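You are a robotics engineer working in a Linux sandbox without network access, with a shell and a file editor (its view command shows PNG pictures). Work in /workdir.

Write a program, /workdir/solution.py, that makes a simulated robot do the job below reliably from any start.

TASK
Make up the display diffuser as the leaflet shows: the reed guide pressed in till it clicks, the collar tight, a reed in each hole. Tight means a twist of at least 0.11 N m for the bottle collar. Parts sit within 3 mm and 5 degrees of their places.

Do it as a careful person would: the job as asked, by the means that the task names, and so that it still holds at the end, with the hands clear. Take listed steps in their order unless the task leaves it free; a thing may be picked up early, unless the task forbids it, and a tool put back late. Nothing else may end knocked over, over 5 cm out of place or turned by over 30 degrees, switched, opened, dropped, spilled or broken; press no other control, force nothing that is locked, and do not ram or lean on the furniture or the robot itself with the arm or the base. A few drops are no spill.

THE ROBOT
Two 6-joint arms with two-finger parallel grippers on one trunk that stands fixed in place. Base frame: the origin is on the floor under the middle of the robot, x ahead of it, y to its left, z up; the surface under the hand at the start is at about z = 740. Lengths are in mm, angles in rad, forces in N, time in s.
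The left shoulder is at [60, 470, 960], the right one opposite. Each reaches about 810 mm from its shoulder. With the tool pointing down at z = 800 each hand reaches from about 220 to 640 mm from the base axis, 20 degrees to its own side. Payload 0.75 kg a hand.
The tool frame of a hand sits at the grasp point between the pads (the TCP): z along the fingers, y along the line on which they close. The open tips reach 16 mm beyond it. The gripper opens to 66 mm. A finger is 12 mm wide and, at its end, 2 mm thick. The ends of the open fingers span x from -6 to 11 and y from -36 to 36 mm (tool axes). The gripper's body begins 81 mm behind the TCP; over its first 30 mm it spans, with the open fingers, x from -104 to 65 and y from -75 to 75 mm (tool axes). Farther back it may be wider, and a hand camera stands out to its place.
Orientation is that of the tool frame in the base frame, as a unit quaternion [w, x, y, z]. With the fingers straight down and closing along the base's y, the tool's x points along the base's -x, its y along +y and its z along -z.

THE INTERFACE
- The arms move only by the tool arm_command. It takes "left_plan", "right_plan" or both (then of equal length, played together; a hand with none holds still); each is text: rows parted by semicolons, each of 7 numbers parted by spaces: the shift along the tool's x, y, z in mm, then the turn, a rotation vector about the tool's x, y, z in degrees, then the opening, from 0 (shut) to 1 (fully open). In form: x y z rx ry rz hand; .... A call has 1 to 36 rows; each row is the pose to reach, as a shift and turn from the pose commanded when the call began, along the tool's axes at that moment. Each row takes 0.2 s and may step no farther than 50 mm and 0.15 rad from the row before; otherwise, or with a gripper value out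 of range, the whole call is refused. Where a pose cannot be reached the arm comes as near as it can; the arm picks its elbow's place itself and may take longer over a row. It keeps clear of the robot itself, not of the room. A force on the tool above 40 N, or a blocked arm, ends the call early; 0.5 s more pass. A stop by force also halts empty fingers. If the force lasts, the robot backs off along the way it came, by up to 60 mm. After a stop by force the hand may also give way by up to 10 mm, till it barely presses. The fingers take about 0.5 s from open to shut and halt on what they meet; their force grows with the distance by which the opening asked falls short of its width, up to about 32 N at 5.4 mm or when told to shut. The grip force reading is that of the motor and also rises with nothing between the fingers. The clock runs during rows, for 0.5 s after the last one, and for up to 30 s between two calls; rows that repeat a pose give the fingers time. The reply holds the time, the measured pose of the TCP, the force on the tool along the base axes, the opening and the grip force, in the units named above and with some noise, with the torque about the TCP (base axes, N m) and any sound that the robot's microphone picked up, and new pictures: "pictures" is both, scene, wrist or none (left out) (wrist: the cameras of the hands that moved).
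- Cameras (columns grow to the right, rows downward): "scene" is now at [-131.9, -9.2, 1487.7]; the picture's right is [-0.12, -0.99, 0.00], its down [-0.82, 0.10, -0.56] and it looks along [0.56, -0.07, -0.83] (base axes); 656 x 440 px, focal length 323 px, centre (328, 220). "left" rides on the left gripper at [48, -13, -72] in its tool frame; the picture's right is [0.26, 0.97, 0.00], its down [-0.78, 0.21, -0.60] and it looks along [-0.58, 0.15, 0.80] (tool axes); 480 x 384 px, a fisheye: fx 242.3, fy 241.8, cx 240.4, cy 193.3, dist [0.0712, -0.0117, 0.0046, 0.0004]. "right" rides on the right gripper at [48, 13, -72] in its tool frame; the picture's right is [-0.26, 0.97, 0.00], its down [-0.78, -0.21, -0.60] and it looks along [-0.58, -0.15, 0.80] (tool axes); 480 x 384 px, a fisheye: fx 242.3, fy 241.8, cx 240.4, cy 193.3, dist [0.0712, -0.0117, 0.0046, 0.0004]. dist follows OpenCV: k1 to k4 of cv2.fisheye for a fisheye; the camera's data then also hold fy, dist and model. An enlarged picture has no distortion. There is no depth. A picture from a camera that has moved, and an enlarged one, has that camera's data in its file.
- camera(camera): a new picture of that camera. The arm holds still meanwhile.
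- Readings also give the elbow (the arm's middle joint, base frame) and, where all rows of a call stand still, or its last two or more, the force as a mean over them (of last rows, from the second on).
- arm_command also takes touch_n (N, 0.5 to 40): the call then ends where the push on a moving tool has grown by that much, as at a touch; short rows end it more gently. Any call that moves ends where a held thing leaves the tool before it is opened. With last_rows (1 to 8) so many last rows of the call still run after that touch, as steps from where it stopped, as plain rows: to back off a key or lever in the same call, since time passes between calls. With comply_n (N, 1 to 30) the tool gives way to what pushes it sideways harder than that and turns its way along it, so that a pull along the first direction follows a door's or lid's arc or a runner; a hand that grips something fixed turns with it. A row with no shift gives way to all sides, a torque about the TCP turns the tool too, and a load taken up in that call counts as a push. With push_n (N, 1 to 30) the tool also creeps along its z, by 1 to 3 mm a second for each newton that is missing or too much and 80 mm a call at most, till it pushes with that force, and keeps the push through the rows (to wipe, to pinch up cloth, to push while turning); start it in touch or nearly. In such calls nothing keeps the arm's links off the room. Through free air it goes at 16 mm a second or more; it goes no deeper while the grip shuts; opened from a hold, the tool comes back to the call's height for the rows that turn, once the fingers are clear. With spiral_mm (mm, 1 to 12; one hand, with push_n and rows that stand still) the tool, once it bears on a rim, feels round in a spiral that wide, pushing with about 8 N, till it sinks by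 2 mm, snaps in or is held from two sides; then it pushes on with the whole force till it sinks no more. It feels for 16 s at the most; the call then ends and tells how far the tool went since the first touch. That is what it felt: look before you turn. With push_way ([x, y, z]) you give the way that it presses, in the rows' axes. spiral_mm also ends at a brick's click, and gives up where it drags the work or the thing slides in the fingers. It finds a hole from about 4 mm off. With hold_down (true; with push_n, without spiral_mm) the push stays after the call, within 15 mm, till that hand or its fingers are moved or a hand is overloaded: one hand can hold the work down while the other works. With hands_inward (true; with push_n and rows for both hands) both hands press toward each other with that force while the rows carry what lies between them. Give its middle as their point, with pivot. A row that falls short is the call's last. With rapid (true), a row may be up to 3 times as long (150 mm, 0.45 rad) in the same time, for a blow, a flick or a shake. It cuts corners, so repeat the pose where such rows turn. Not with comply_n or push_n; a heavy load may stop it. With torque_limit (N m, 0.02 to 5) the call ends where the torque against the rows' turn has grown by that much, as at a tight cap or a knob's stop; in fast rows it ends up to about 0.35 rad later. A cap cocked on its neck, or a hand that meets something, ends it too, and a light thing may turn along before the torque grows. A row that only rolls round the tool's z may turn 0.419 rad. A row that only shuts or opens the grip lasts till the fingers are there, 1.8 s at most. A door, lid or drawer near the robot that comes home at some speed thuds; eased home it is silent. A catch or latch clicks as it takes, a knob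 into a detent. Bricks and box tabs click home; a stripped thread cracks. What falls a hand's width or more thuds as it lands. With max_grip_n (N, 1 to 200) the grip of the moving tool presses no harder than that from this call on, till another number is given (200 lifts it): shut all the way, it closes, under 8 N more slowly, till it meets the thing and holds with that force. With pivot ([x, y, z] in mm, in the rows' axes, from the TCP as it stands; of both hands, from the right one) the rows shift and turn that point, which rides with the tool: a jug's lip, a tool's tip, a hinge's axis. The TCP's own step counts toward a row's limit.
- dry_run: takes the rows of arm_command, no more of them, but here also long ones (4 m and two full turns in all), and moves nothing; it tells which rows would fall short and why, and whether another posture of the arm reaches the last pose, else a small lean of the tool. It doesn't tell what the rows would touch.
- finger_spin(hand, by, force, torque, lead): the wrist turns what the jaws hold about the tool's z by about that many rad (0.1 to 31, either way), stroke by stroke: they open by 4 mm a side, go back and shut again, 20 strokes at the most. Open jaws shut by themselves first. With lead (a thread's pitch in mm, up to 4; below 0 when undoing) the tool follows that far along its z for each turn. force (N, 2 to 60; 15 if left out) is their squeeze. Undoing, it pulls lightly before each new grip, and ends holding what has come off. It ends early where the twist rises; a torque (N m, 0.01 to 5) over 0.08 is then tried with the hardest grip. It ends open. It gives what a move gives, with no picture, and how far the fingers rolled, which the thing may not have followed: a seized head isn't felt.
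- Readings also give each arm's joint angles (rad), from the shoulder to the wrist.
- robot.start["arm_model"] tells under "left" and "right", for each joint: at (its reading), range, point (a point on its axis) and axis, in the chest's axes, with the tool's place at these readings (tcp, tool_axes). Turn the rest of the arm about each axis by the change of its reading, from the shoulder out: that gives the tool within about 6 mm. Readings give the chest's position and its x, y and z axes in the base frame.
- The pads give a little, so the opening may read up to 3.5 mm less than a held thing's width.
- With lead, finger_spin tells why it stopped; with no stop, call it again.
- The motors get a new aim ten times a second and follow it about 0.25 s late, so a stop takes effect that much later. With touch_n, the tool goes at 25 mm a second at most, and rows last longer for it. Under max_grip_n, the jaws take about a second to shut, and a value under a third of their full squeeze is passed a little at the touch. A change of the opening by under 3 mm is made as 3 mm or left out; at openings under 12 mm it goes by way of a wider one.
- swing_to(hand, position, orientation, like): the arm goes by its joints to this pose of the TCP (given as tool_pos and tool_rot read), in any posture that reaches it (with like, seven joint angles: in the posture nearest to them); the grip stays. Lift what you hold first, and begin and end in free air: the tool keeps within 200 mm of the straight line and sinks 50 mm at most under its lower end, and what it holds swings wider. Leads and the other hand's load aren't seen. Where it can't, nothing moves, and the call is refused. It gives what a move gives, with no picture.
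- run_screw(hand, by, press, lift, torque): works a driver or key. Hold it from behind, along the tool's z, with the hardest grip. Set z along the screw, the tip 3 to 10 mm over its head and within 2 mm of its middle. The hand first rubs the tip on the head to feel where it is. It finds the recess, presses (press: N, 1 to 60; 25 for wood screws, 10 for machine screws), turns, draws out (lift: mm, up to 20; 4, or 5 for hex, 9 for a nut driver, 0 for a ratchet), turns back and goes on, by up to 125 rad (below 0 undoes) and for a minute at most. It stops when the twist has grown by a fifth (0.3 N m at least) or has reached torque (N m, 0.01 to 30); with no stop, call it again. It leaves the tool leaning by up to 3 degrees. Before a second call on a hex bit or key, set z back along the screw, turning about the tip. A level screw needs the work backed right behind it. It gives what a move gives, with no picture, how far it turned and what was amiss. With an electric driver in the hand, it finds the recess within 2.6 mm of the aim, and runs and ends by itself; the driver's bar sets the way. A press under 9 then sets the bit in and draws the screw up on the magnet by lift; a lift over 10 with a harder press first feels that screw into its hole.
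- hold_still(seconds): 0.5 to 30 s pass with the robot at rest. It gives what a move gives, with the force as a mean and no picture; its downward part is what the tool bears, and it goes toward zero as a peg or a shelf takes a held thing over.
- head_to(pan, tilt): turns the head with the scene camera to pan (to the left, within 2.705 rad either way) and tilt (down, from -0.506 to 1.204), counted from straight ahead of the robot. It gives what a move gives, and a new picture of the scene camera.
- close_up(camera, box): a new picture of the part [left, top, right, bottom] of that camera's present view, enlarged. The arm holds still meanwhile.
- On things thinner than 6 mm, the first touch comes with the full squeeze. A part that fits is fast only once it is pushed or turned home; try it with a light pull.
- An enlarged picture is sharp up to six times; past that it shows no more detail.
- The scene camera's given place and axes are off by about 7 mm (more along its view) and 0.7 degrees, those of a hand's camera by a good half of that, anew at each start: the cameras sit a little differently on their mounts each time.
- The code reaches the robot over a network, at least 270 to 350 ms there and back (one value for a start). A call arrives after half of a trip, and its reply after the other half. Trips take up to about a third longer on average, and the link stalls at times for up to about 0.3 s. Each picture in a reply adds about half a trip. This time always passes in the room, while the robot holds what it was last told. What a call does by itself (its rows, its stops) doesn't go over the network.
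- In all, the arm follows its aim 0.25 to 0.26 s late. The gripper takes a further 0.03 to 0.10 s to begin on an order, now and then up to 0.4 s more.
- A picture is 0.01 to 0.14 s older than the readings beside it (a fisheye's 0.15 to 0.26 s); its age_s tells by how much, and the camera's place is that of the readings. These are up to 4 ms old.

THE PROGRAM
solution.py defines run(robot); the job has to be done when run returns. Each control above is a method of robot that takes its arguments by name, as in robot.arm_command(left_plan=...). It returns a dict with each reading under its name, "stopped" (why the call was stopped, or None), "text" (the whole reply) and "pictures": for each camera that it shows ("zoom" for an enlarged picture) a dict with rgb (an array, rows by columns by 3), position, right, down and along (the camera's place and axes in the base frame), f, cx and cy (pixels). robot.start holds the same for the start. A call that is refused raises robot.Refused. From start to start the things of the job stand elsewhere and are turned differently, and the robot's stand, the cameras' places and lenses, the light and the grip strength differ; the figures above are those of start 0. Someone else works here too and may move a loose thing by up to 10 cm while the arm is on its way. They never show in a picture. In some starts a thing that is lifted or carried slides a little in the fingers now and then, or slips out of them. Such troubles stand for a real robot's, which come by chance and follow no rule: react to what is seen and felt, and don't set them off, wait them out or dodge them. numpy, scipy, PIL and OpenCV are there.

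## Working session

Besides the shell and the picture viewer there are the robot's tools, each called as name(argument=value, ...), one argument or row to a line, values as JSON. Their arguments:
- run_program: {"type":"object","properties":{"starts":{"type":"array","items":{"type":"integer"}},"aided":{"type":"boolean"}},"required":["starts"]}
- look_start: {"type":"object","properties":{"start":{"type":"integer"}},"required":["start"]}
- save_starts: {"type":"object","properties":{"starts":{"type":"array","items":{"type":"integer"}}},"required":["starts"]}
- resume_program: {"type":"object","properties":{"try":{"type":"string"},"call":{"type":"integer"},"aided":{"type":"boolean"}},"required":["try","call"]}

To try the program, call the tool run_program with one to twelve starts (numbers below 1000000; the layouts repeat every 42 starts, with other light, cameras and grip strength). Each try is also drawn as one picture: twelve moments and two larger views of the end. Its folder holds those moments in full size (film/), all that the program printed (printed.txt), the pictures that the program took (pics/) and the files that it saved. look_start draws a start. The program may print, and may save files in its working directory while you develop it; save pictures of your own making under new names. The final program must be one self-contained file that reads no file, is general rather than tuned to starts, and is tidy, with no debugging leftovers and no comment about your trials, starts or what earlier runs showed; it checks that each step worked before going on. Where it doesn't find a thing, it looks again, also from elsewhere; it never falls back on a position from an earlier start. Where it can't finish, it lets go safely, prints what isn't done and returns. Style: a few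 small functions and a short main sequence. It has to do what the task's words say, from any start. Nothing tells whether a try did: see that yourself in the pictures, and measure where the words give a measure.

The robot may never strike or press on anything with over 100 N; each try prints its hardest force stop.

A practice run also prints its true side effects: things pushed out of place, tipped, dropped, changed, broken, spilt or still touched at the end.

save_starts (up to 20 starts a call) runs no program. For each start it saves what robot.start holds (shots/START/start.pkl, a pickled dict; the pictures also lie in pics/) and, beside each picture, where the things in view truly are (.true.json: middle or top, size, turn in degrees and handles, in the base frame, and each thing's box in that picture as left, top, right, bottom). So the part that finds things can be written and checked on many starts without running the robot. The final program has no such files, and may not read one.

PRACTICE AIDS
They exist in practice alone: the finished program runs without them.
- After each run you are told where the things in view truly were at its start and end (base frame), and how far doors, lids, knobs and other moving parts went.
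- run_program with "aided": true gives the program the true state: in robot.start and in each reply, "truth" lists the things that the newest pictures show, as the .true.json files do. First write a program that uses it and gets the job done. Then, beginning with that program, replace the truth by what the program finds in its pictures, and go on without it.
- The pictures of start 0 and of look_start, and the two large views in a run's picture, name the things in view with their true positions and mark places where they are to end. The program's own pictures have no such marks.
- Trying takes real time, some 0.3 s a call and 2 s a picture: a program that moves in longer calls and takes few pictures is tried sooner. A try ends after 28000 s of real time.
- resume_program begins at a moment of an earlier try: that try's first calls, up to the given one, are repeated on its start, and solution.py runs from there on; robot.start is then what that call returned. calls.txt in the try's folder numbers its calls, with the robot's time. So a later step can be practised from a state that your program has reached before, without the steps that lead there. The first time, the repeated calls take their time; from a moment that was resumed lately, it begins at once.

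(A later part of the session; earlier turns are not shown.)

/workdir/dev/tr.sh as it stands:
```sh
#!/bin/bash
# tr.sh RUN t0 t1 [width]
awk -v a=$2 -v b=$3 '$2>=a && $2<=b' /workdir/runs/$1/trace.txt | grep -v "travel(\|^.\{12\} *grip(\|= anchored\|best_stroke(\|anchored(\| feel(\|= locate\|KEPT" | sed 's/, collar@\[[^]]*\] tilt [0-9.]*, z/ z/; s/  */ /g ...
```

run_program(
  starts=[0,2,3,5,7,8,10,11,13,14,17,19],
  aided=true,
)

```text
start 0: the program ran to its end; ended at 1571 s after 842 calls; force stops 0; side effects: none; picture: runs/028_start0/film.png
truly, at the start (base frame, mm): diffuser bottle middle [420.0, 200.0, 792.0], turned -90.0 degrees; diffuser reed middle [336.0, -140.0, 762.0], turned -180.0 degrees; diffuser reed middle [358.0, -140.0, 762.0], turned -180.0 degrees; diffuser reed middle [380.0, -140.0, 762.0], turned -180.0 degrees; diffuser reed middle [402.0, -140.0, 762.0], turned -180.0 degrees; diffuser reed middle [424.0, -140.0, 762.0], turned -180.0 degrees; reed guide middle [355.0, 200.0, 756.0], turned -56.0 degrees; bottle collar middle [411.0, 271.0, 761.0], turned 16.0 degrees; diffuser parts board middle [380.0, 50.0, 751.0], turned -90.0 degrees; teak plinth middle [390.0, 70.0, 761.0], turned -90.0 degrees
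truly, at the end (base frame, mm): diffuser bottle middle [388.0, 71.0, 798.0], turned -130.0 degrees; diffuser reed middle [388.0, 80.0, 860.0], turned 56.0 degrees; diffuser reed middle [394.0, 73.0, 860.0], turned 56.0 degrees; diffuser reed middle [380.0, 77.0, 860.0], turned 59.0 degrees; diffuser reed middle [393.0, 65.0, 860.0], turned 56.0 degrees; diffuser reed middle [382.0, 67.0, 860.0], turned 58.0 degrees; reed guide middle [388.0, 71.0, 842.0], turned 134.0 degrees; bottle collar middle [388.0, 71.0, 840.0], turned -13.0 degrees
t1303 Setback: the reed is no longer where it was
t=1571 calls 842 survey 270; bottle 93; guide 104; collar 298; reed 119; reed 92; reed 91; reed 160; reed 103

start 2: the program ran to its end; ended at 3882 s after 2007 calls; force stops 0; side effects: none; picture: runs/028_start2/film.png
truly, at the start (base frame, mm): diffuser bottle middle [553.0, 191.0, 792.0], turned 45.0 degrees; diffuser reed middle [436.0, -190.0, 762.0], turned -180.0 degrees; diffuser reed middle [458.0, -190.0, 762.0], turned -180.0 degrees; diffuser reed middle [480.0, -190.0, 762.0], turned -180.0 degrees; diffuser reed middle [502.0, -190.0, 762.0], turned -180.0 degrees; diffuser reed middle [524.0, -190.0, 762.0], turned -180.0 degrees; reed guide middle [413.0, 182.0, 756.0], turned -132.0 degrees; bottle collar middle [429.0, 244.0, 761.0], turned -18.0 degrees; teak plinth middle [490.0, 20.0, 761.0], turned -90.0 degrees; diffuser parts board middle [480.0, 0.0, 751.0], turned -90.0 degrees
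truly, at the end (base frame, mm): diffuser bottle middle [466.0, -4.0, 798.0], turned -75.0 degrees; diffuser reed middle [474.0, 2.0, 860.0], turned 49.0 degrees; diffuser reed middle [463.0, 5.0, 860.0], turned 50.0 degrees; diffuser reed middle [473.0, -5.0, 860.0], turned 48.0 degrees; diffuser reed middle [459.0, -3.0, 860.0], turned 49.0 degrees; diffuser reed middle [465.0, -14.0, 860.0], turned 49.0 degrees; reed guide middle [466.0, -4.0, 842.0], turned -115.0 degrees; bottle collar middle [466.0, -4.0, 840.0], turned 46.0 degrees
t357 Setback: the bottle is no longer where it was
t730 Setback: the bottle does not go in
t1380 Setback: the reed guide does not go in
t1522 Setback: the bottle is not where it was
t1782 Setback: the reed guide does not go in
t1896 Setback: the bottle is not where it was
t1912 Setback: the reed guide has slipped out of the fingers
t2362 Setback: the bottle is not where it was
t2546 Setback: the collar does not sit straight on the bottle
t2617 Setback: the collar is no longer where it was
t=3882 calls 2007 survey 93; bottle 630; guide 1247; collar 1147; reed 117; reed 83; reed 87; reed 106; reed 95

start 3: the program ran to its end; ended at 1311 s after 755 calls; force stops 0; side effects: none; picture: runs/028_start3/film.png
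truly, at the start (base frame, mm): diffuser bottle middle [406.0, 212.0, 792.0], turned 91.0 degrees; diffuser reed middle [286.0, -140.0, 762.0], turned -180.0 degrees; diffuser reed middle [308.0, -140.0, 762.0], turned -180.0 degrees; diffuser reed middle [330.0, -140.0, 762.0], turned -180.0 degrees; diffuser reed middle [352.0, -140.0, 762.0], turned -180.0 degrees; diffuser reed middle [374.0, -140.0, 762.0], turned -180.0 degrees; reed guide middle [330.0, 189.0, 756.0], turned -34.0 degrees; bottle collar middle [223.0, 264.0, 758.0], turned -68.0 degrees; teak plinth middle [340.0, 70.0, 761.0], turned -90.0 degrees; diffuser parts board middle [330.0, 50.0, 751.0], turned -90.0 degrees; diffuser leaflet middle [682.0, -47.0, 873.0], turned -97.0 degrees
truly, at the end (base frame, mm): diffuser bottle middle [336.0, 73.0, 798.0], turned -43.0 degrees; diffuser reed middle [337.0, 79.0, 860.0], turned 62.0 degrees; diffuser reed middle [337.0, 64.0, 860.0], turned 63.0 degrees; diffuser reed middle [327.0, 69.0, 860.0], turned 62.0 degrees; diffuser reed middle [329.0, 77.0, 860.0], turned 63.0 degrees; diffuser reed middle [346.0, 70.0, 860.0], turned 62.0 degrees; reed guide middle [336.0, 73.0, 842.0], turned -167.0 degrees; bottle collar middle [336.0, 73.0, 840.0], turned 43.0 degrees
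t505 Setback: the collar is no longer where it was
t=1311 calls 755 survey 95; bottle 77; guide 100; collar 331; reed 114; reed 80; reed 89; reed 92; reed 93

start 5: the program ran to its end; ended at 2615 s after 1509 calls; force stops 0; side effects: none; picture: runs/028_start5/film.png
truly, at the start (base frame, mm): diffuser bottle middle [544.0, -266.0, 768.0], turned 97.0 degrees; diffuser reed middle [336.0, -340.0, 762.0], turned 180.0 degrees; diffuser reed middle [358.0, -340.0, 762.0], turned 180.0 degrees; diffuser reed middle [380.0, -340.0, 762.0], turned 180.0 degrees; diffuser reed middle [402.0, -340.0, 762.0], turned 180.0 degrees; diffuser reed middle [424.0, -340.0, 762.0], turned 180.0 degrees; reed guide middle [467.0, 12.0, 756.0], turned 110.0 degrees; bottle collar middle [482.0, 82.0, 759.0], turned 159.0 degrees; teak plinth middle [390.0, -130.0, 761.0], turned -90.0 degrees; diffuser parts board middle [380.0, -150.0, 751.0], turned -90.0 degrees
truly, at the end (base frame, mm): diffuser bottle middle [541.0, -453.0, 768.0], turned 105.0 degrees; diffuser reed middle [336.0, -340.0, 762.0], turned 180.0 degrees; diffuser reed middle [358.0, -340.0, 762.0], turned 180.0 degrees; diffuser reed middle [380.0, -340.0, 762.0], turned 180.0 degrees; diffuser reed middle [402.0, -340.0, 762.0], turned 180.0 degrees; diffuser reed middle [424.0, -340.0, 762.0], turned 180.0 degrees; reed guide middle [467.0, 12.0, 756.0], turned 110.0 degrees; bottle collar middle [482.0, 82.0, 759.0], turned 159.0 degrees; diffuser parts board middle [380.0, -150.0, 751.0], turned -90.0 degrees
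t652 Setback: the bottle will not stand upright
t898 Setback: the bottle is no longer where it was
t1210 Setback: the bottle will not stand upright
t1802 Setback: the bottle will not stand upright
t2050 Setback: the bottle is no longer where it was
t2605 Setback: the bottle will not stand upright
t2615 Stopped: too many setbacks. Not done: the bottle, the reed guide, the collar, a reed, a reed, a reed, a reed, a reed.
t=2615 calls 1509 survey 96

start 7: the program ran to its end; ended at 1703 s after 969 calls; force stops 0; side effects: none; picture: runs/028_start7/film.png
truly, at the start (base frame, mm): diffuser bottle middle [445.0, -67.0, 788.0], turned 100.0 degrees; diffuser reed middle [286.0, -290.0, 762.0], turned 180.0 degrees; diffuser reed middle [308.0, -290.0, 762.0], turned 180.0 degrees; diffuser reed middle [330.0, -290.0, 762.0], turned 180.0 degrees; diffuser reed middle [352.0, -290.0, 762.0], turned 180.0 degrees; diffuser reed middle [374.0, -290.0, 762.0], turned 180.0 degrees; reed guide middle [243.0, -181.0, 756.0], turned 2.0 degrees; bottle collar middle [200.0, 127.0, 752.0], turned -98.0 degrees; teak plinth middle [340.0, -80.0, 761.0], turned -90.0 degrees; diffuser parts board middle [330.0, -100.0, 751.0], turned -90.0 degrees; diffuser leaflet middle [646.0, -133.0, 873.0], turned -97.0 degrees
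truly, at the end (base frame, mm): diffuser bottle middle [340.0, -80.0, 798.0], turned -118.0 degrees; diffuser reed middle [285.0, -292.0, 762.0], turned 179.0 degrees; diffuser reed middle [307.0, -290.0, 762.0], turned 180.0 degrees; diffuser reed middle [246.0, -210.0, 754.0], turned 126.0 degrees; diffuser reed middle [267.0, -204.0, 751.0], turned 126.0 degrees; diffuser reed middle [347.0, -71.0, 855.0], turned 166.0 degrees; reed guide middle [340.0, -80.0, 842.0], turned -180.0 degrees; bottle collar middle [340.0, -80.0, 840.0], turned 121.0 degrees; teak plinth middle [340.0, -81.0, 761.0], turned -91.0 degrees; diffuser parts board middle [329.0, -100.0, 751.0], turned -90.0 degrees; diffuser leaflet middle [646.0, -133.0, 873.0], turned -97.0 degrees
t996 Setback: the reed does not stand in its hole
t1357 Setback: the reed does not go into its hole
t1359 Setback: there is no place to put the reed down
t1682 Setback: the reed does not go into its hole
t1683 Setback: there is no place to put the reed down
t1703 Stopped: the right arm was stopped on its way. Not done: a reed, a reed, a reed, a reed, a reed.
t=1703 calls 969 survey 97; bottle 94; guide 104; collar 361

start 8: the program ran to its end; ended at 1718 s after 926 calls; force stops 0; side effects: none; picture: runs/028_start8/film.png
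truly, at the start (base frame, mm): diffuser bottle middle [421.0, 158.0, 792.0], turned -121.0 degrees; diffuser reed middle [286.0, -240.0, 762.0], turned -180.0 degrees; diffuser reed middle [308.0, -240.0, 762.0], turned -180.0 degrees; diffuser reed middle [330.0, -240.0, 762.0], turned -180.0 degrees; diffuser reed middle [352.0, -240.0, 762.0], turned -180.0 degrees; diffuser reed middle [374.0, -240.0, 762.0], turned -180.0 degrees; reed guide middle [468.0, -45.0, 748.0], turned -30.0 degrees; bottle collar middle [189.0, 170.0, 752.0], turned -91.0 degrees; teak plinth middle [340.0, -30.0, 761.0], turned -90.0 degrees; diffuser parts board middle [330.0, -50.0, 751.0], turned -90.0 degrees
truly, at the end (base frame, mm): diffuser bottle middle [337.0, -33.0, 798.0], turned -120.0 degrees; diffuser reed middle [333.0, -39.0, 860.0], turned 59.0 degrees; diffuser reed middle [342.0, -41.0, 860.0], turned 57.0 degrees; diffuser reed middle [328.0, -29.0, 860.0], turned 58.0 degrees; diffuser reed middle [346.0, -32.0, 860.0], turned 56.0 degrees; diffuser reed middle [340.0, -24.0, 860.0], turned 57.0 degrees; reed guide middle [337.0, -33.0, 842.0], turned 134.0 degrees; bottle collar middle [337.0, -33.0, 840.0], turned 115.0 degrees
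t1564 Setback: the reed is no longer where it was
t=1718 calls 926 survey 101; bottle 155; guide 267; collar 372; reed 124; reed 92; reed 98; reed 102; reed 146

start 10: the program ran to its end; ended at 2601 s after 1483 calls; force stops 0; side effects: df reed0 is still touched; picture: runs/028_start10/film.png
truly, at the start (base frame, mm): diffuser bottle middle [337.0, 105.0, 792.0], turned -94.0 degrees; diffuser reed middle [286.0, -290.0, 762.0], turned -180.0 degrees; diffuser reed middle [308.0, -290.0, 762.0], turned -180.0 degrees; diffuser reed middle [330.0, -290.0, 762.0], turned -180.0 degrees; diffuser reed middle [352.0, -290.0, 762.0], turned -180.0 degrees; diffuser reed middle [374.0, -290.0, 762.0], turned -180.0 degrees; reed guide middle [218.0, -172.0, 754.0], turned -146.0 degrees; bottle collar middle [218.0, 6.0, 757.0], turned -46.0 degrees; teak plinth middle [340.0, -80.0, 761.0], turned -90.0 degrees; diffuser parts board middle [330.0, -100.0, 751.0], turned -90.0 degrees; diffuser leaflet middle [650.0, -92.0, 873.0], turned -81.0 degrees
truly, at the end (base frame, mm): diffuser bottle middle [339.0, -78.0, 798.0], turned -111.0 degrees; diffuser reed middle [217.0, -97.0, 815.0], turned 76.0 degrees; diffuser reed middle [380.0, -153.0, 751.0], turned -77.0 degrees; diffuser reed middle [329.0, -290.0, 762.0], turned 180.0 degrees; diffuser reed middle [490.0, -402.0, 742.0], turned 157.0 degrees; diffuser reed middle [342.0, -68.0, 854.0], turned 79.0 degrees; reed guide middle [339.0, -78.0, 842.0], turned -178.0 degrees; bottle collar middle [339.0, -78.0, 840.0], turned 20.0 degrees
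t399 Setback: the bottle is no longer where it was
t1223 Setback: the reed does not stand in its hole
t1570 Setback: the reed does not go into its hole
t1572 Setback: there is no place to put the reed down
t1629 Setback: the fingers have not got the reed
t1908 Setback: the reed does not go into its hole
t2266 Setback: the reed does not go into its hole
t2268 Setback: there is no place to put the reed down
t2574 Setback: the reed does not go into its hole
t2576 Setback: there is no place to put the reed down
t2601 Stopped: too many setbacks. Not done: a reed, a reed, a reed, a reed, a reed.
t=2601 calls 1483 survey 143; bottle 184; guide 258; collar 301

start 11: the program ran to its end; ended at 1472 s after 798 calls; force stops 0; side effects: none; picture: runs/028_start11/film.png
truly, at the start (base frame, mm): diffuser bottle middle [420.0, 110.0, 792.0], turned -76.0 degrees; diffuser reed middle [286.0, -240.0, 762.0], turned -180.0 degrees; diffuser reed middle [308.0, -240.0, 762.0], turned -180.0 degrees; diffuser reed middle [330.0, -240.0, 762.0], turned -180.0 degrees; diffuser reed middle [352.0, -240.0, 762.0], turned -180.0 degrees; diffuser reed middle [374.0, -240.0, 762.0], turned -180.0 degrees; reed guide middle [310.0, 86.0, 756.0], turned -117.0 degrees; bottle collar middle [330.0, 195.0, 761.0], turned -90.0 degrees; teak plinth middle [340.0, -30.0, 761.0], turned -90.0 degrees; diffuser parts board middle [330.0, -50.0, 751.0], turned -90.0 degrees; diffuser leaflet middle [644.0, -55.0, 873.0], turned -83.0 degrees
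truly, at the end (base frame, mm): diffuser bottle middle [340.0, -31.0, 798.0], turned -37.0 degrees; diffuser reed middle [344.0, -25.0, 860.0], turned 56.0 degrees; diffuser reed middle [349.0, -30.0, 860.0], turned 56.0 degrees; diffuser reed middle [331.0, -35.0, 860.0], turned 57.0 degrees; diffuser reed middle [344.0, -40.0, 860.0], turned 56.0 degrees; diffuser reed middle [333.0, -23.0, 860.0], turned 57.0 degrees; reed guide middle [340.0, -31.0, 842.0], turned -92.0 degrees; bottle collar middle [340.0, -31.0, 840.0], turned 116.0 degrees
t866 Setback: the bottle is not where it was
t=1471 calls 798 survey 97; bottle 118; guide 105; collar 425; reed 125; reed 86; reed 92; reed 87; reed 95

start 13: the program ran to its end; ended at 1585 s after 877 calls; force stops 0; side effects: none; picture: runs/028_start13/film.png
truly, at the start (base frame, mm): diffuser bottle middle [480.0, 100.0, 792.0], turned 55.0 degrees; diffuser reed middle [386.0, -290.0, 762.0], turned -180.0 degrees; diffuser reed middle [408.0, -290.0, 762.0], turned -180.0 degrees; diffuser reed middle [430.0, -290.0, 762.0], turned -180.0 degrees; diffuser reed middle [452.0, -290.0, 762.0], turned -180.0 degrees; diffuser reed middle [474.0, -290.0, 762.0], turned -180.0 degrees; reed guide middle [540.0, -10.0, 747.0], turned 133.0 degrees; bottle collar middle [397.0, 141.0, 761.0], turned 130.0 degrees; teak plinth middle [440.0, -80.0, 761.0], turned -90.0 degrees; diffuser parts board middle [430.0, -100.0, 751.0], turned -90.0 degrees; diffuser leaflet middle [758.0, -103.0, 873.0], turned -86.0 degrees
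truly, at the end (base frame, mm): diffuser bottle middle [435.0, -83.0, 798.0], turned 79.0 degrees; diffuser reed middle [442.0, -82.0, 860.0], turned 45.0 degrees; diffuser reed middle [436.0, -73.0, 860.0], turned 46.0 degrees; diffuser reed middle [440.0, -91.0, 860.0], turned 45.0 degrees; diffuser reed middle [426.0, -83.0, 860.0], turned 47.0 degrees; diffuser reed middle [433.0, -89.0, 860.0], turned 45.0 degrees; reed guide middle [435.0, -83.0, 842.0], turned -67.0 degrees; bottle collar middle [435.0, -83.0, 840.0], turned -12.0 degrees
t1523 Setback: the reed does not stand in its hole
t1553 Setback: no reed can be taken
t1553 Setback: no reed can be taken
t1553 Setback: no reed can be taken
t1553 Setback: no reed can be taken
t1553 Setback: no reed can be taken
t1553 Stopped: too many setbacks. Not done: a reed.
t=1553 calls 877 survey 119; bottle 99; guide 215; collar 376; reed 124; reed 88; reed 92; reed 84

start 14: the program ran to its end; ended at 1694 s after 941 calls; force stops 0; side effects: none; picture: runs/028_start14/film.png
truly, at the start (base frame, mm): diffuser bottle middle [557.0, 217.0, 792.0], turned -102.0 degrees; diffuser reed middle [436.0, -140.0, 762.0], turned 180.0 degrees; diffuser reed middle [458.0, -140.0, 762.0], turned 180.0 degrees; diffuser reed middle [480.0, -140.0, 762.0], turned 180.0 degrees; diffuser reed middle [502.0, -140.0, 762.0], turned 180.0 degrees; diffuser reed middle [524.0, -140.0, 762.0], turned 180.0 degrees; reed guide middle [595.0, -31.0, 754.0], turned -80.0 degrees; bottle collar middle [333.0, 300.0, 752.0], turned 119.0 degrees; teak plinth middle [490.0, 70.0, 761.0], turned -90.0 degrees; diffuser parts board middle [480.0, 50.0, 751.0], turned -90.0 degrees
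truly, at the end (base frame, mm): diffuser bottle middle [483.0, 74.0, 798.0], turned -173.0 degrees; diffuser reed middle [487.0, 80.0, 860.0], turned 51.0 degrees; diffuser reed middle [481.0, 84.0, 860.0], turned 52.0 degrees; diffuser reed middle [490.0, 70.0, 860.0], turned 51.0 degrees; diffuser reed middle [480.0, 69.0, 860.0], turned 52.0 degrees; diffuser reed middle [476.0, 76.0, 860.0], turned 52.0 degrees; reed guide middle [483.0, 74.0, 842.0], turned 20.0 degrees; bottle collar middle [483.0, 74.0, 840.0], turned 45.0 degrees
t1540 Setback: the reed is no longer where it was
t=1693 calls 941 survey 97; bottle 88; guide 326; collar 407; reed 125; reed 81; reed 79; reed 89; reed 147

start 17: the program ran to its end; ended at 1351 s after 763 calls; force stops 0; side effects: none; picture: runs/028_start17/film.png
truly, at the start (base frame, mm): diffuser bottle middle [421.0, 77.0, 792.0], turned 91.0 degrees; diffuser reed middle [336.0, -290.0, 762.0], turned -180.0 degrees; diffuser reed middle [358.0, -290.0, 762.0], turned -180.0 degrees; diffuser reed middle [380.0, -290.0, 762.0], turned -180.0 degrees; diffuser reed middle [402.0, -290.0, 762.0], turned -180.0 degrees; diffuser reed middle [424.0, -290.0, 762.0], turned -180.0 degrees; reed guide middle [297.0, -200.0, 756.0], turned -128.0 degrees; bottle collar middle [300.0, 131.0, 761.0], turned 167.0 degrees; teak plinth middle [390.0, -80.0, 761.0], turned -90.0 degrees; diffuser parts board middle [380.0, -100.0, 751.0], turned -90.0 degrees
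truly, at the end (base frame, mm): diffuser bottle middle [387.0, -85.0, 798.0], turned 165.0 degrees; diffuser reed middle [394.0, -80.0, 860.0], turned 49.0 degrees; diffuser reed middle [378.0, -82.0, 860.0], turned 51.0 degrees; diffuser reed middle [382.0, -93.0, 860.0], turned 49.0 degrees; diffuser reed middle [393.0, -88.0, 860.0], turned 50.0 degrees; diffuser reed middle [387.0, -78.0, 860.0], turned 51.0 degrees; reed guide middle [387.0, -85.0, 842.0], turned -131.0 degrees; bottle collar middle [387.0, -85.0, 840.0], turned 48.0 degrees
t=1351 calls 763 survey 86; bottle 125; guide 114; collar 265; reed 153; reed 106; reed 85; reed 90; reed 83

start 19: the program ran to its end; ended at 1789 s after 975 calls; force stops 0; side effects: none; picture: runs/028_start19/film.png
truly, at the start (base frame, mm): diffuser bottle middle [420.0, 100.0, 792.0], turned -90.0 degrees; diffuser reed middle [336.0, -240.0, 762.0], turned -180.0 degrees; diffuser reed middle [358.0, -240.0, 762.0], turned -180.0 degrees; diffuser reed middle [380.0, -240.0, 762.0], turned -180.0 degrees; diffuser reed middle [402.0, -240.0, 762.0], turned -180.0 degrees; diffuser reed middle [424.0, -240.0, 762.0], turned -180.0 degrees; reed guide middle [348.0, 130.0, 756.0], turned -160.0 degrees; bottle collar middle [441.0, 190.0, 761.0], turned -110.0 degrees; teak plinth middle [390.0, -30.0, 761.0], turned -90.0 degrees; diffuser parts board middle [380.0, -50.0, 751.0], turned -90.0 degrees; diffuser leaflet middle [718.0, -106.0, 873.0], turned -77.0 degrees
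truly, at the end (base frame, mm): diffuser bottle middle [389.0, -32.0, 798.0], turned -80.0 degrees; diffuser reed middle [393.0, -23.0, 860.0], turned 51.0 degrees; diffuser reed middle [385.0, -23.0, 860.0], turned 53.0 degrees; diffuser reed middle [380.0, -240.0, 762.0], turned 180.0 degrees; diffuser reed middle [402.0, -240.0, 762.0], turned 180.0 degrees; diffuser reed middle [399.0, -36.0, 860.0], turned 52.0 degrees; reed guide middle [389.0, -32.0, 842.0], turned 40.0 degrees; bottle collar middle [389.0, -32.0, 840.0], turned 99.0 degrees
t342 Setback: the bottle is no longer where it was
t726 Setback: the reed guide does not go in
t1602 Setback: the reed does not stand in its hole
t1651 Setback: the reed is no longer where it was
t1681 Setback: the reed is no longer where it was
t1714 Setback: the reed is no longer where it was
t1745 Setback: the reed is no longer where it was
t1776 Setback: the reed is no longer where it was
t1788 Stopped: too many setbacks. Not done: a reed, a reed, a reed.
t=1788 calls 975 survey 91; bottle 215; guide 364; collar 396; reed 137; reed 97
```

View /workdir/runs/028_start17/film.png

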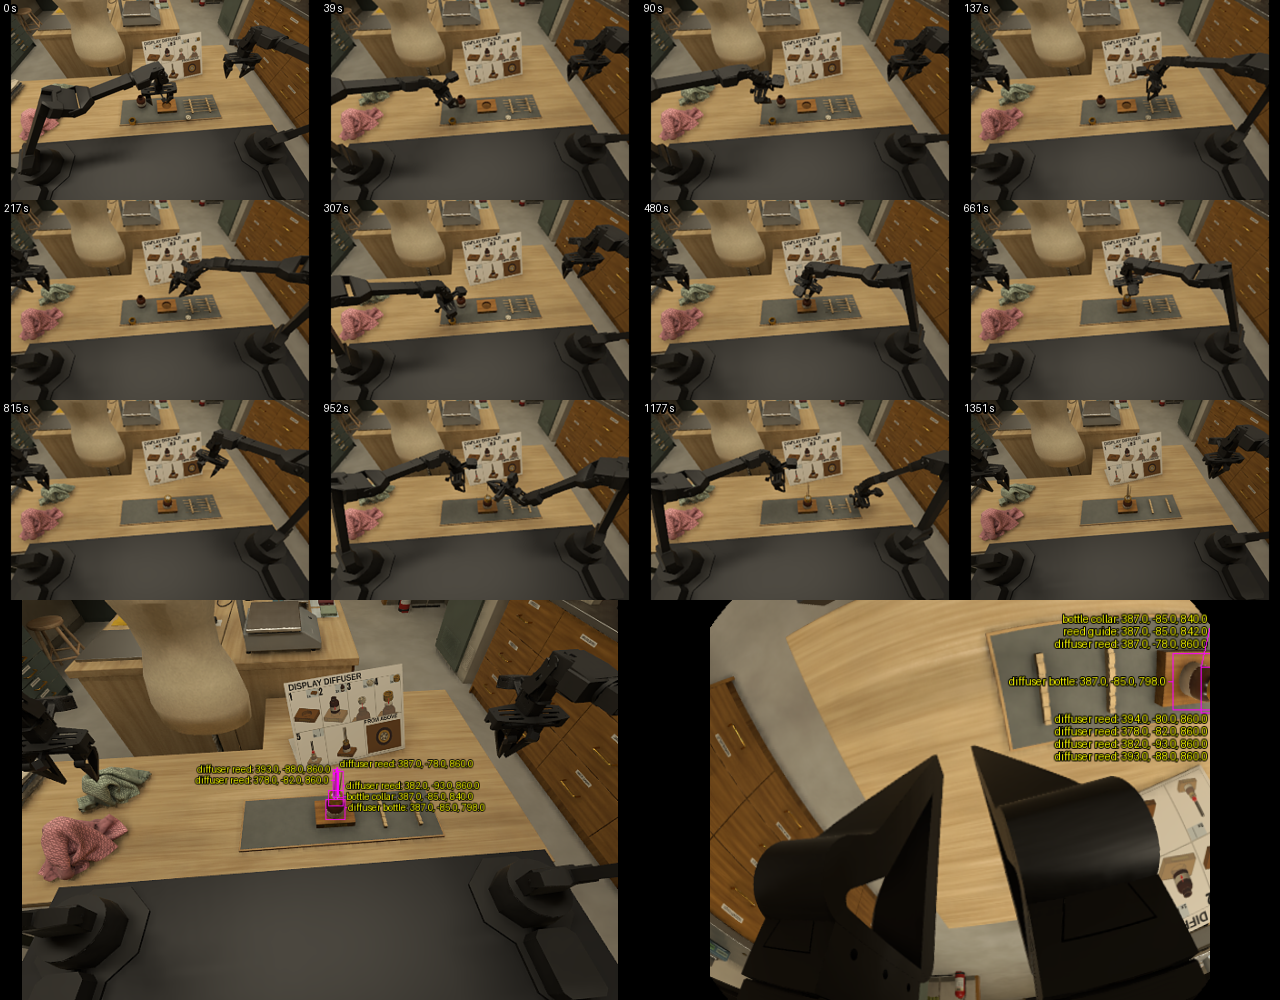

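```bash
cd /workdir; dev/tr.sh 028_start5 300 660 150 | grep -v "fit inspect\|poise\|clasp\|check_grip(\|let_go\| inspect(\|locate(" | head -40; dev/tr.sh 028_start7 870 1120 170| grep -v "fit anchored" | head -50
```

```text
 128 303.8 guesses([], collar, 10) -> [collar@[481.5 82. 760.9] tilt 24.0 m4.0 s0.83 n150]
 134 321.8 = inspect collar@[481.7 82.3 760.5] tilt 23.4 m6.0 s0.79 n185
 134 321.8 STEP seat_bottle
 135 321.8 fit find_plinth 1 plinth@[ 390.2 -129.9 756. ] tilt 0.1 m6.0 s0.96 n174 d [-0. -0. -0.] TRUE [390.0, -130.0, 761.0] tilt 0 yaw -90.0
 135 321.8 fetch(bottle, [ 384.2 -121.9 799. ], 0.75)
 135 321.8 take(pick(right cost 0.1 lean 90 grip -8.0), bottle@[ 544. -265.5 769.1] tilt 90.5 m3.8 s0.64 n143)
 145 352.2 fit take 1 bottle@[ 543.6 -265.6 769.6] tilt 90.4 m3.9 s0.65 n141 d [-0.4 -0.1 0.5] TRUE [544.0, -266.0, 768.0] tilt 90 yaw 97.0
 152 361.5 went [-0.29 0.1 -5.41] F [-0.6 -0.1 1.7] w 66.0
 157 367.6 fit check_grip 1 bottle@[ 543.9 -267.3 806.1] tilt 91.7 m2.1 s0.54 n108 d [ 0.7 -1.5 -0.9] TRUE [544.0, -267.0, 805.0] tilt 91 yaw 97.0
 157 367.6 put_down(right, right)
 166 381.9 went [-0.39 -0.3 -5.22] F [-3.5 0.2 6. ] w 53.6
 179 401.2 guesses([], bottle, 10) -> [bottle@[ 536.8 -454.3 768.2] tilt 90.7 m3.3 s0.76 n134]
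 184 416.5 = inspect bottle@[ 536.9 -453.9 769.1] tilt 90.4 m3.7 s0.65 n142
 184 416.5 take(pick(right cost 0.1 lean 90 grip -8.0), bottle@[ 536.9 -453.9 769.1] tilt 90.4 m3.7 s0.65 n142)
 188 424.8 fit take 1 bottle@[ 539.1 -454.2 765.6] tilt 87.9 m3.8 s0.52 n141 d [ 2.2 -0.2 -3.5] TRUE [537.0, -454.0, 768.0] tilt 90 yaw 75.0
 197 439.6 went [-1.03 -0.21 -5.55] F [-3.2 -0.5 1.3] w 65.7
 202 445.8 fit check_grip 1 bottle@[ 533.5 -455. 807.8] tilt 90.8 m2.8 s0.59 n101 d [-2.2 -0.8 3.7] TRUE [533.0, -456.0, 806.0] tilt 90 yaw 74.0
 202 445.8 put_down(right, right)
 212 459.5 went [-0.75 -0.08 -6.53] F [-1. 0.2 5.7] w 54.2
 219 470.1 = inspect bottle@[ 542.1 -445.6 764.9] tilt 88.2 m4.3 s0.60 n146
 219 470.1 take(pick(right cost 0.1 lean 90 grip -8.0), bottle@[ 542.1 -445.6 764.9] tilt 88.2 m4.3 s0.60 n146)
 223 478.1 fit take 1 bottle@[ 539.9 -445.3 769.2] tilt 90.4 m4.4 s0.70 n135 d [-2.1 0.3 4.3] TRUE [540.0, -447.0, 768.0] tilt 90 yaw 105.0
 230 487.5 went [-0.97 -0.1 -5.39] F [ 1. -0.7 3.1] w 66.0
 235 493.1 fit check_grip 1 bottle@[ 539.4 -446.4 808.1] tilt 90.9 m2.9 s0.58 n108 d [ 0.1 -0.6 0.3] TRUE [539.0, -447.0, 807.0] tilt 91 yaw 104.0
 235 493.1 put_down(right, right)
 245 506.2 went [ 0.09 -0.18 -6.78] F [1.1 0.6 6.9] w 53.6
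 252 515.8 = inspect bottle@[ 544.4 -451.8 765.1] tilt 88.2 m4.0 s0.60 n148
 252 515.8 take(pick(right cost 0.1 lean 90 grip -8.0), bottle@[ 544.4 -451.8 765.1] tilt 88.2 m4.0 s0.60 n148)
 256 523.9 fit take 1 bottle@[ 542.6 -451.4 769.6] tilt 90.4 m4.4 s0.70 n135 d [-1.9 0.4 4.6] TRUE [542.0, -452.0, 768.0] tilt 90 yaw 105.0
 263 533.3 went [-0.12 0.01 -6.67] F [ 0.2 -0.2 2.4] w 65.7
 268 538.9 fit check_grip 1 bottle@[ 541.1 -451. 807.9] tilt 90.9 m2.7 s0.51 n105 d [-0.1 0.2 -0.3] TRUE [541.0, -452.0, 806.0] tilt 91 yaw 105.0
 268 538.9 put_down(right, right)
 278 552.6 went [ 0.16 -0.18 -5.03] F [-0.4 -0.7 6.1] w 53.6
 285 562.1 = inspect bottle@[ 540.2 -449.6 769. ] tilt 90.3 m3.9 s0.62 n143
 285 562.1 take(pick(right cost 0.1 lean 90 grip -8.0), bottle@[ 540.2 -449.6 769. ] tilt 90.3 m3.9 s0.62 n143)
 289 570.1 fit take 1 bottle@[ 539.6 -449.3 769.8] tilt 90.4 m4.1 s0.66 n142 d [-0.7 0.2 0.8] TRUE [540.0, -450.0, 768.0] tilt 90 yaw 75.0
 296 579.5 went [-0.43 -0.09 -5.39] F [ 1.7 -1.1 1.7] w 65.7
 301 585.7 fit check_grip 1 bottle@[ 538.8 -450. 807. ] tilt 91.1 m3.3 s0.63 n106 d [ 0.2 -0.7 -0.5] TRUE [539.0, -451.0, 806.0] tilt 91 yaw 75.0
 301 585.7 put_down(right, right)
 312 600.5 went [-0.28 -0.18 -8.09] F [-1.6 -0.2 6.3] w 53.6
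 473 873.3 = best_stroke [4.80 z[-0. -0. -1.]]
 473 873.3 height_on(right, collar, bottle@[339.6 -81.6 799. ] tilt 0.0, 41.50)
 476 875.3 fit misplacement 1 bottle@[339.8 -81.8 799. ] tilt 0.0 m1.6 s0.53 n101 d [ 0.1 -0.2 0. ] TRUE [340.0, -82.0, 798.0] tilt 0 yaw -128.0
 476 875.3 fit misplacement 1 plinth@[339.3 -82.4 757. ] tilt 0.1 m2.7 s0.78 n79 d [-0.3 -0.2 1. ] TRUE [340.0, -81.0, 761.0] tilt 0 yaw -91.0
 476 875.3 fit misplacement 1 bottle@[339.9 -82.5 799. ] tilt 0.0 m1.5 s0.85 n81 d [ 0.1 -0.7 0. ] TRUE [340.0, -82.0, 798.0] tilt 0 yaw -128.0
 476 875.3 fit height_on 2 collar@[339.2 -81.9 839.7] tilt 0.7 m5.5 s0.69 n239 d [-0.6 -0.1 -0.8] TRUE [340.0, -82.0, 840.0] tilt 0 yaw 111.0
 476 875.3 = height_on 40.67
 476 875.3 STEP add_reed
 477 875.3 fit find_plinth 1 plinth@[339.6 -81. 756. ] tilt 0.1 m2.6 s0.74 n103 d [ 0.1 1.2 -0. ] TRUE [340.0, -81.0, 761.0] tilt 0 yaw -91.0
 477 875.3 find_reeds()
 484 890.0 reeds_in([]) -> [reed@[ 308.6 -293.1 762.5] tilt 90.0 m1.0 s0.00 n0, reed@[ 352.3 -292.1 762.5] tilt 90.0 m1.0 s0.00 n0, reed@[ 330.5 -288.1 762.5] tilt 90.0 m
 484 890.0 watch(left)
 488 908.2 find_holes(right, left)
 491 910.2 fit misplacement 1 collar@[340.2 -82. 840.5] tilt 0.0 m6.0 s0.72 n192 d [ 0.4 -1.4 -0. ] TRUE [340.0, -82.0, 840.0] tilt 0 yaw 111.0
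 491 910.2 fit misplacement 1 plinth@[339.2 -80.7 755.6] tilt 0.1 m0.5 s0.73 n11 d [-0.9 1.8 -0.4] TRUE [340.0, -81.0, 761.0] tilt 0 yaw -91.0
 491 910.2 fit misplacement 1 collar@[339.5 -81.4 840.5] tilt 0.0 m6.0 s0.74 n160 d [-0.7 0.7 -0. ] TRUE [340.0, -82.0, 840.0] tilt 0 yaw 111.0
 491 910.2 fit find_holes 2 holes@[340.2 -82. 850.5] tilt 0.0 m11.0 s0.54 n592 d [-0. -0. -0.]
 491 910.2 = find_holes holes@[340.2 -82. 850.5] tilt 0.0 m11.0 s0.54 n592
 491 910.2 take_reed(right, left)
 491 910.2 take(pick(right cost 0.8 lean 90 grip 92.0), reed@[ 374.1 -291.1 762.5] tilt 90.0, left)
 497 924.0 fit take 1 reed@[ 374. -289.8 762.5] tilt 90.0 m2.3 s0.52 n81 d [-0.1 1.3 0. ]
 497 924.0 clasp(right, reed@[ 374. -289.8 762.5] tilt 90.0 m2.3 s0.52 n81, reed@[97. 14. 11.] tilt 90.0, z[-0. -0. -1.])
 500 929.4 poise right tries 1 miss [-0.62 -0.45 -1.33] F [ 1. -0.2 2. ] q [ 0.27 0.32 2.21 -0. 0.59 1.82]
 504 933.8 went [-0.27 -0.02 -5.87] F [ 1.1 -0.5 2.2] w 17.7
 507 938.3 stand_reed(right, left, holes@[339.2 -82. 850.5] tilt 0.0 m11.0 s0.54 n592, [8.5 0. 0. ])
 511 952.1 sight_reed(right, left, holes@[339.2 -82. 850.5] tilt 0.0 m11.0 s0.54 n592)
 514 954.0 fit misplacement 1 holes@[338.8 -82.2 850.5] tilt 0.0 m6.9 s0.73 n312 d [-0.5 -0.1 -0. ]
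 514 954.0 fit misplacement 1 plinth@[338.9 -80.6 756.3] tilt 0.1 m1.2 s1.00 n45 d [0.4 2. 0.3] TRUE [339.0, -81.0, 761.0] tilt 0 yaw -91.0
 514 954.0 fit misplacement 1 holes@[338.6 -83.1 850.5] tilt 0.0 m2.9 s0.58 n281 d [-0.2 -0.9 -0. ]
 514 954.0 fit sight_reed 2 reed@[ 313.5 -111.2 977.4] tilt 0.3 m8.8 s0.89 n327 d [ -8.8 -14.5 -1.7]
 514 954.0 = sight_reed True
 520 969.3 poise right tries 5 miss [-0.46 0.56 -0.18] F [-0.9 0.5 1.9] q [ 0.95 -0.01 2.34 -0.01 -0.76 -0.03]
 534 984.4 went [ 1.15 -0.17 -21.62] F [ 0.4 -0.5 1.6] w 2.3
 538 993.8 standing_reed(right, left, holes@[338.8 -82.2 850.5] tilt 0.0 m11.0 s0.54 n592, [8.5 0. 0. ])
 541 995.7 fit misplacement 1 holes@[338.9 -82. 850.5] tilt 0.0 m6.5 s0.62 n312 d [ 0.1 0.1 -0. ]
 541 995.7 fit misplacement 1 plinth@[338.6 -82.1 756.1] tilt 0.1 m0.9 s1.00 n25 d [-0. 0.4 0.1] TRUE [339.0, -81.0, 761.0] tilt 0 yaw -91.0
 541 995.7 fit misplacement 1 holes@[338.7 -83. 850.5] tilt 0.0 m2.8 s0.56 n280 d [-0.2 -0.9 -0. ]
 541 995.7 fit standing_reed 2 reed@[346.5 -76.9 860.5] tilt 1.4 m5.3 s0.50 n191 d [ 2.4 -1.5 0.1]
 541 995.7 PRINT Setback: the reed does not stand in its hole
 541 995.7 recover()
 553 1026.5 fit find_plinth 1 plinth@[338.2 -81.1 756. ] tilt 0.1 m3.3 s0.77 n128 d [-0.4 1.4 -0. ] TRUE [339.0, -81.0, 761.0] tilt 0 yaw -91.0
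 553 1026.5 find_reeds()
 556 1026.5 reeds_in([]) -> [reed@[ 351.3 -292.1 762.5] tilt 90.0 m1.0 s0.00 n0, reed@[ 284.8 -293.1 762.5] tilt 90.0 m0.9 s0.00 n0, reed@[ 306.6 -289.1 762.5] tilt 90.0 
 556 1026.5 take_reed(right, left)
 556 1026.5 take(pick(right cost 0.7 lean 90 grip 92.0), reed@[ 351.3 -292.1 762.5] tilt 90.0, left)
 562 1046.2 fit take 1 reed@[ 350. -289.9 762.5] tilt 90.0 m2.2 s0.59 n80 d [-1.3 2.2 0. ]
 562 1046.2 clasp(right, reed@[ 350. -289.9 762.5] tilt 90.0 m2.2 s0.59 n80, reed@[96. 14. 11.] tilt 90.0, z[ 0. -0. -1.])
 566 1054.0 poise right tries 2 miss [ 0.28 0.49 -0.54] F [-0.6 0.7 0.8] q [ 0.3 0.28 2.29 -0.01 0.55 1.84]
 571 1059.6 went [-0.09 -0.24 -7.01] F [0.3 0. 2.2] w 18.5
 574 1064.1 watch(left)
```

```bash
cd /workdir; ls; wc -l src/*.py; ls runs | tail -20; ls dev
```

```text
__pycache__
dev
pics
runs
shots
solution.py
src
src_old
start0
  129 src/p0_head.py
  194 src/p1_view.py
  289 src/p2_arm.py
   90 src/p3_board.py
  114 src/p4_parts.py
  172 src/p5_bench.py
  179 src/p6_plan.py
  248 src/p7_hands.py
  319 src/p8_job.py
 1734 total
026_start4
026_start6
027_start0
027_start11
027_start13
027_start17
027_start19
027_start3
028_start0
028_start10
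028_start11
028_start13
028_start14
028_start17
028_start19
028_start2
028_start3
028_start5
028_start7
028_start8
a1.py
a2.py
a3.py
a4.py
base.py
calls.py
e1.py
e10.py
e11.py
e12.py
e13.py
e14.py
e2.py
e3.py
e4.py
e5.py
e6.py
e7.py
e8.py
e9.py
hook.py
kin.py
lib.py
mk.sh
mont.py
seen.py
t1.py
t10.py
t11.py
t12.py
t13.py
t2.py
t20.py
t21.py
t22.py
t3.py
t30.py
t31.py
t32.py
t33.py
t34.py
t35.py
t36.py
t4.py
t40.py
t41.py
t5.py
t6.py
t7.py
t8.py
t9.py
tr.sh
util.py
vis.py
```

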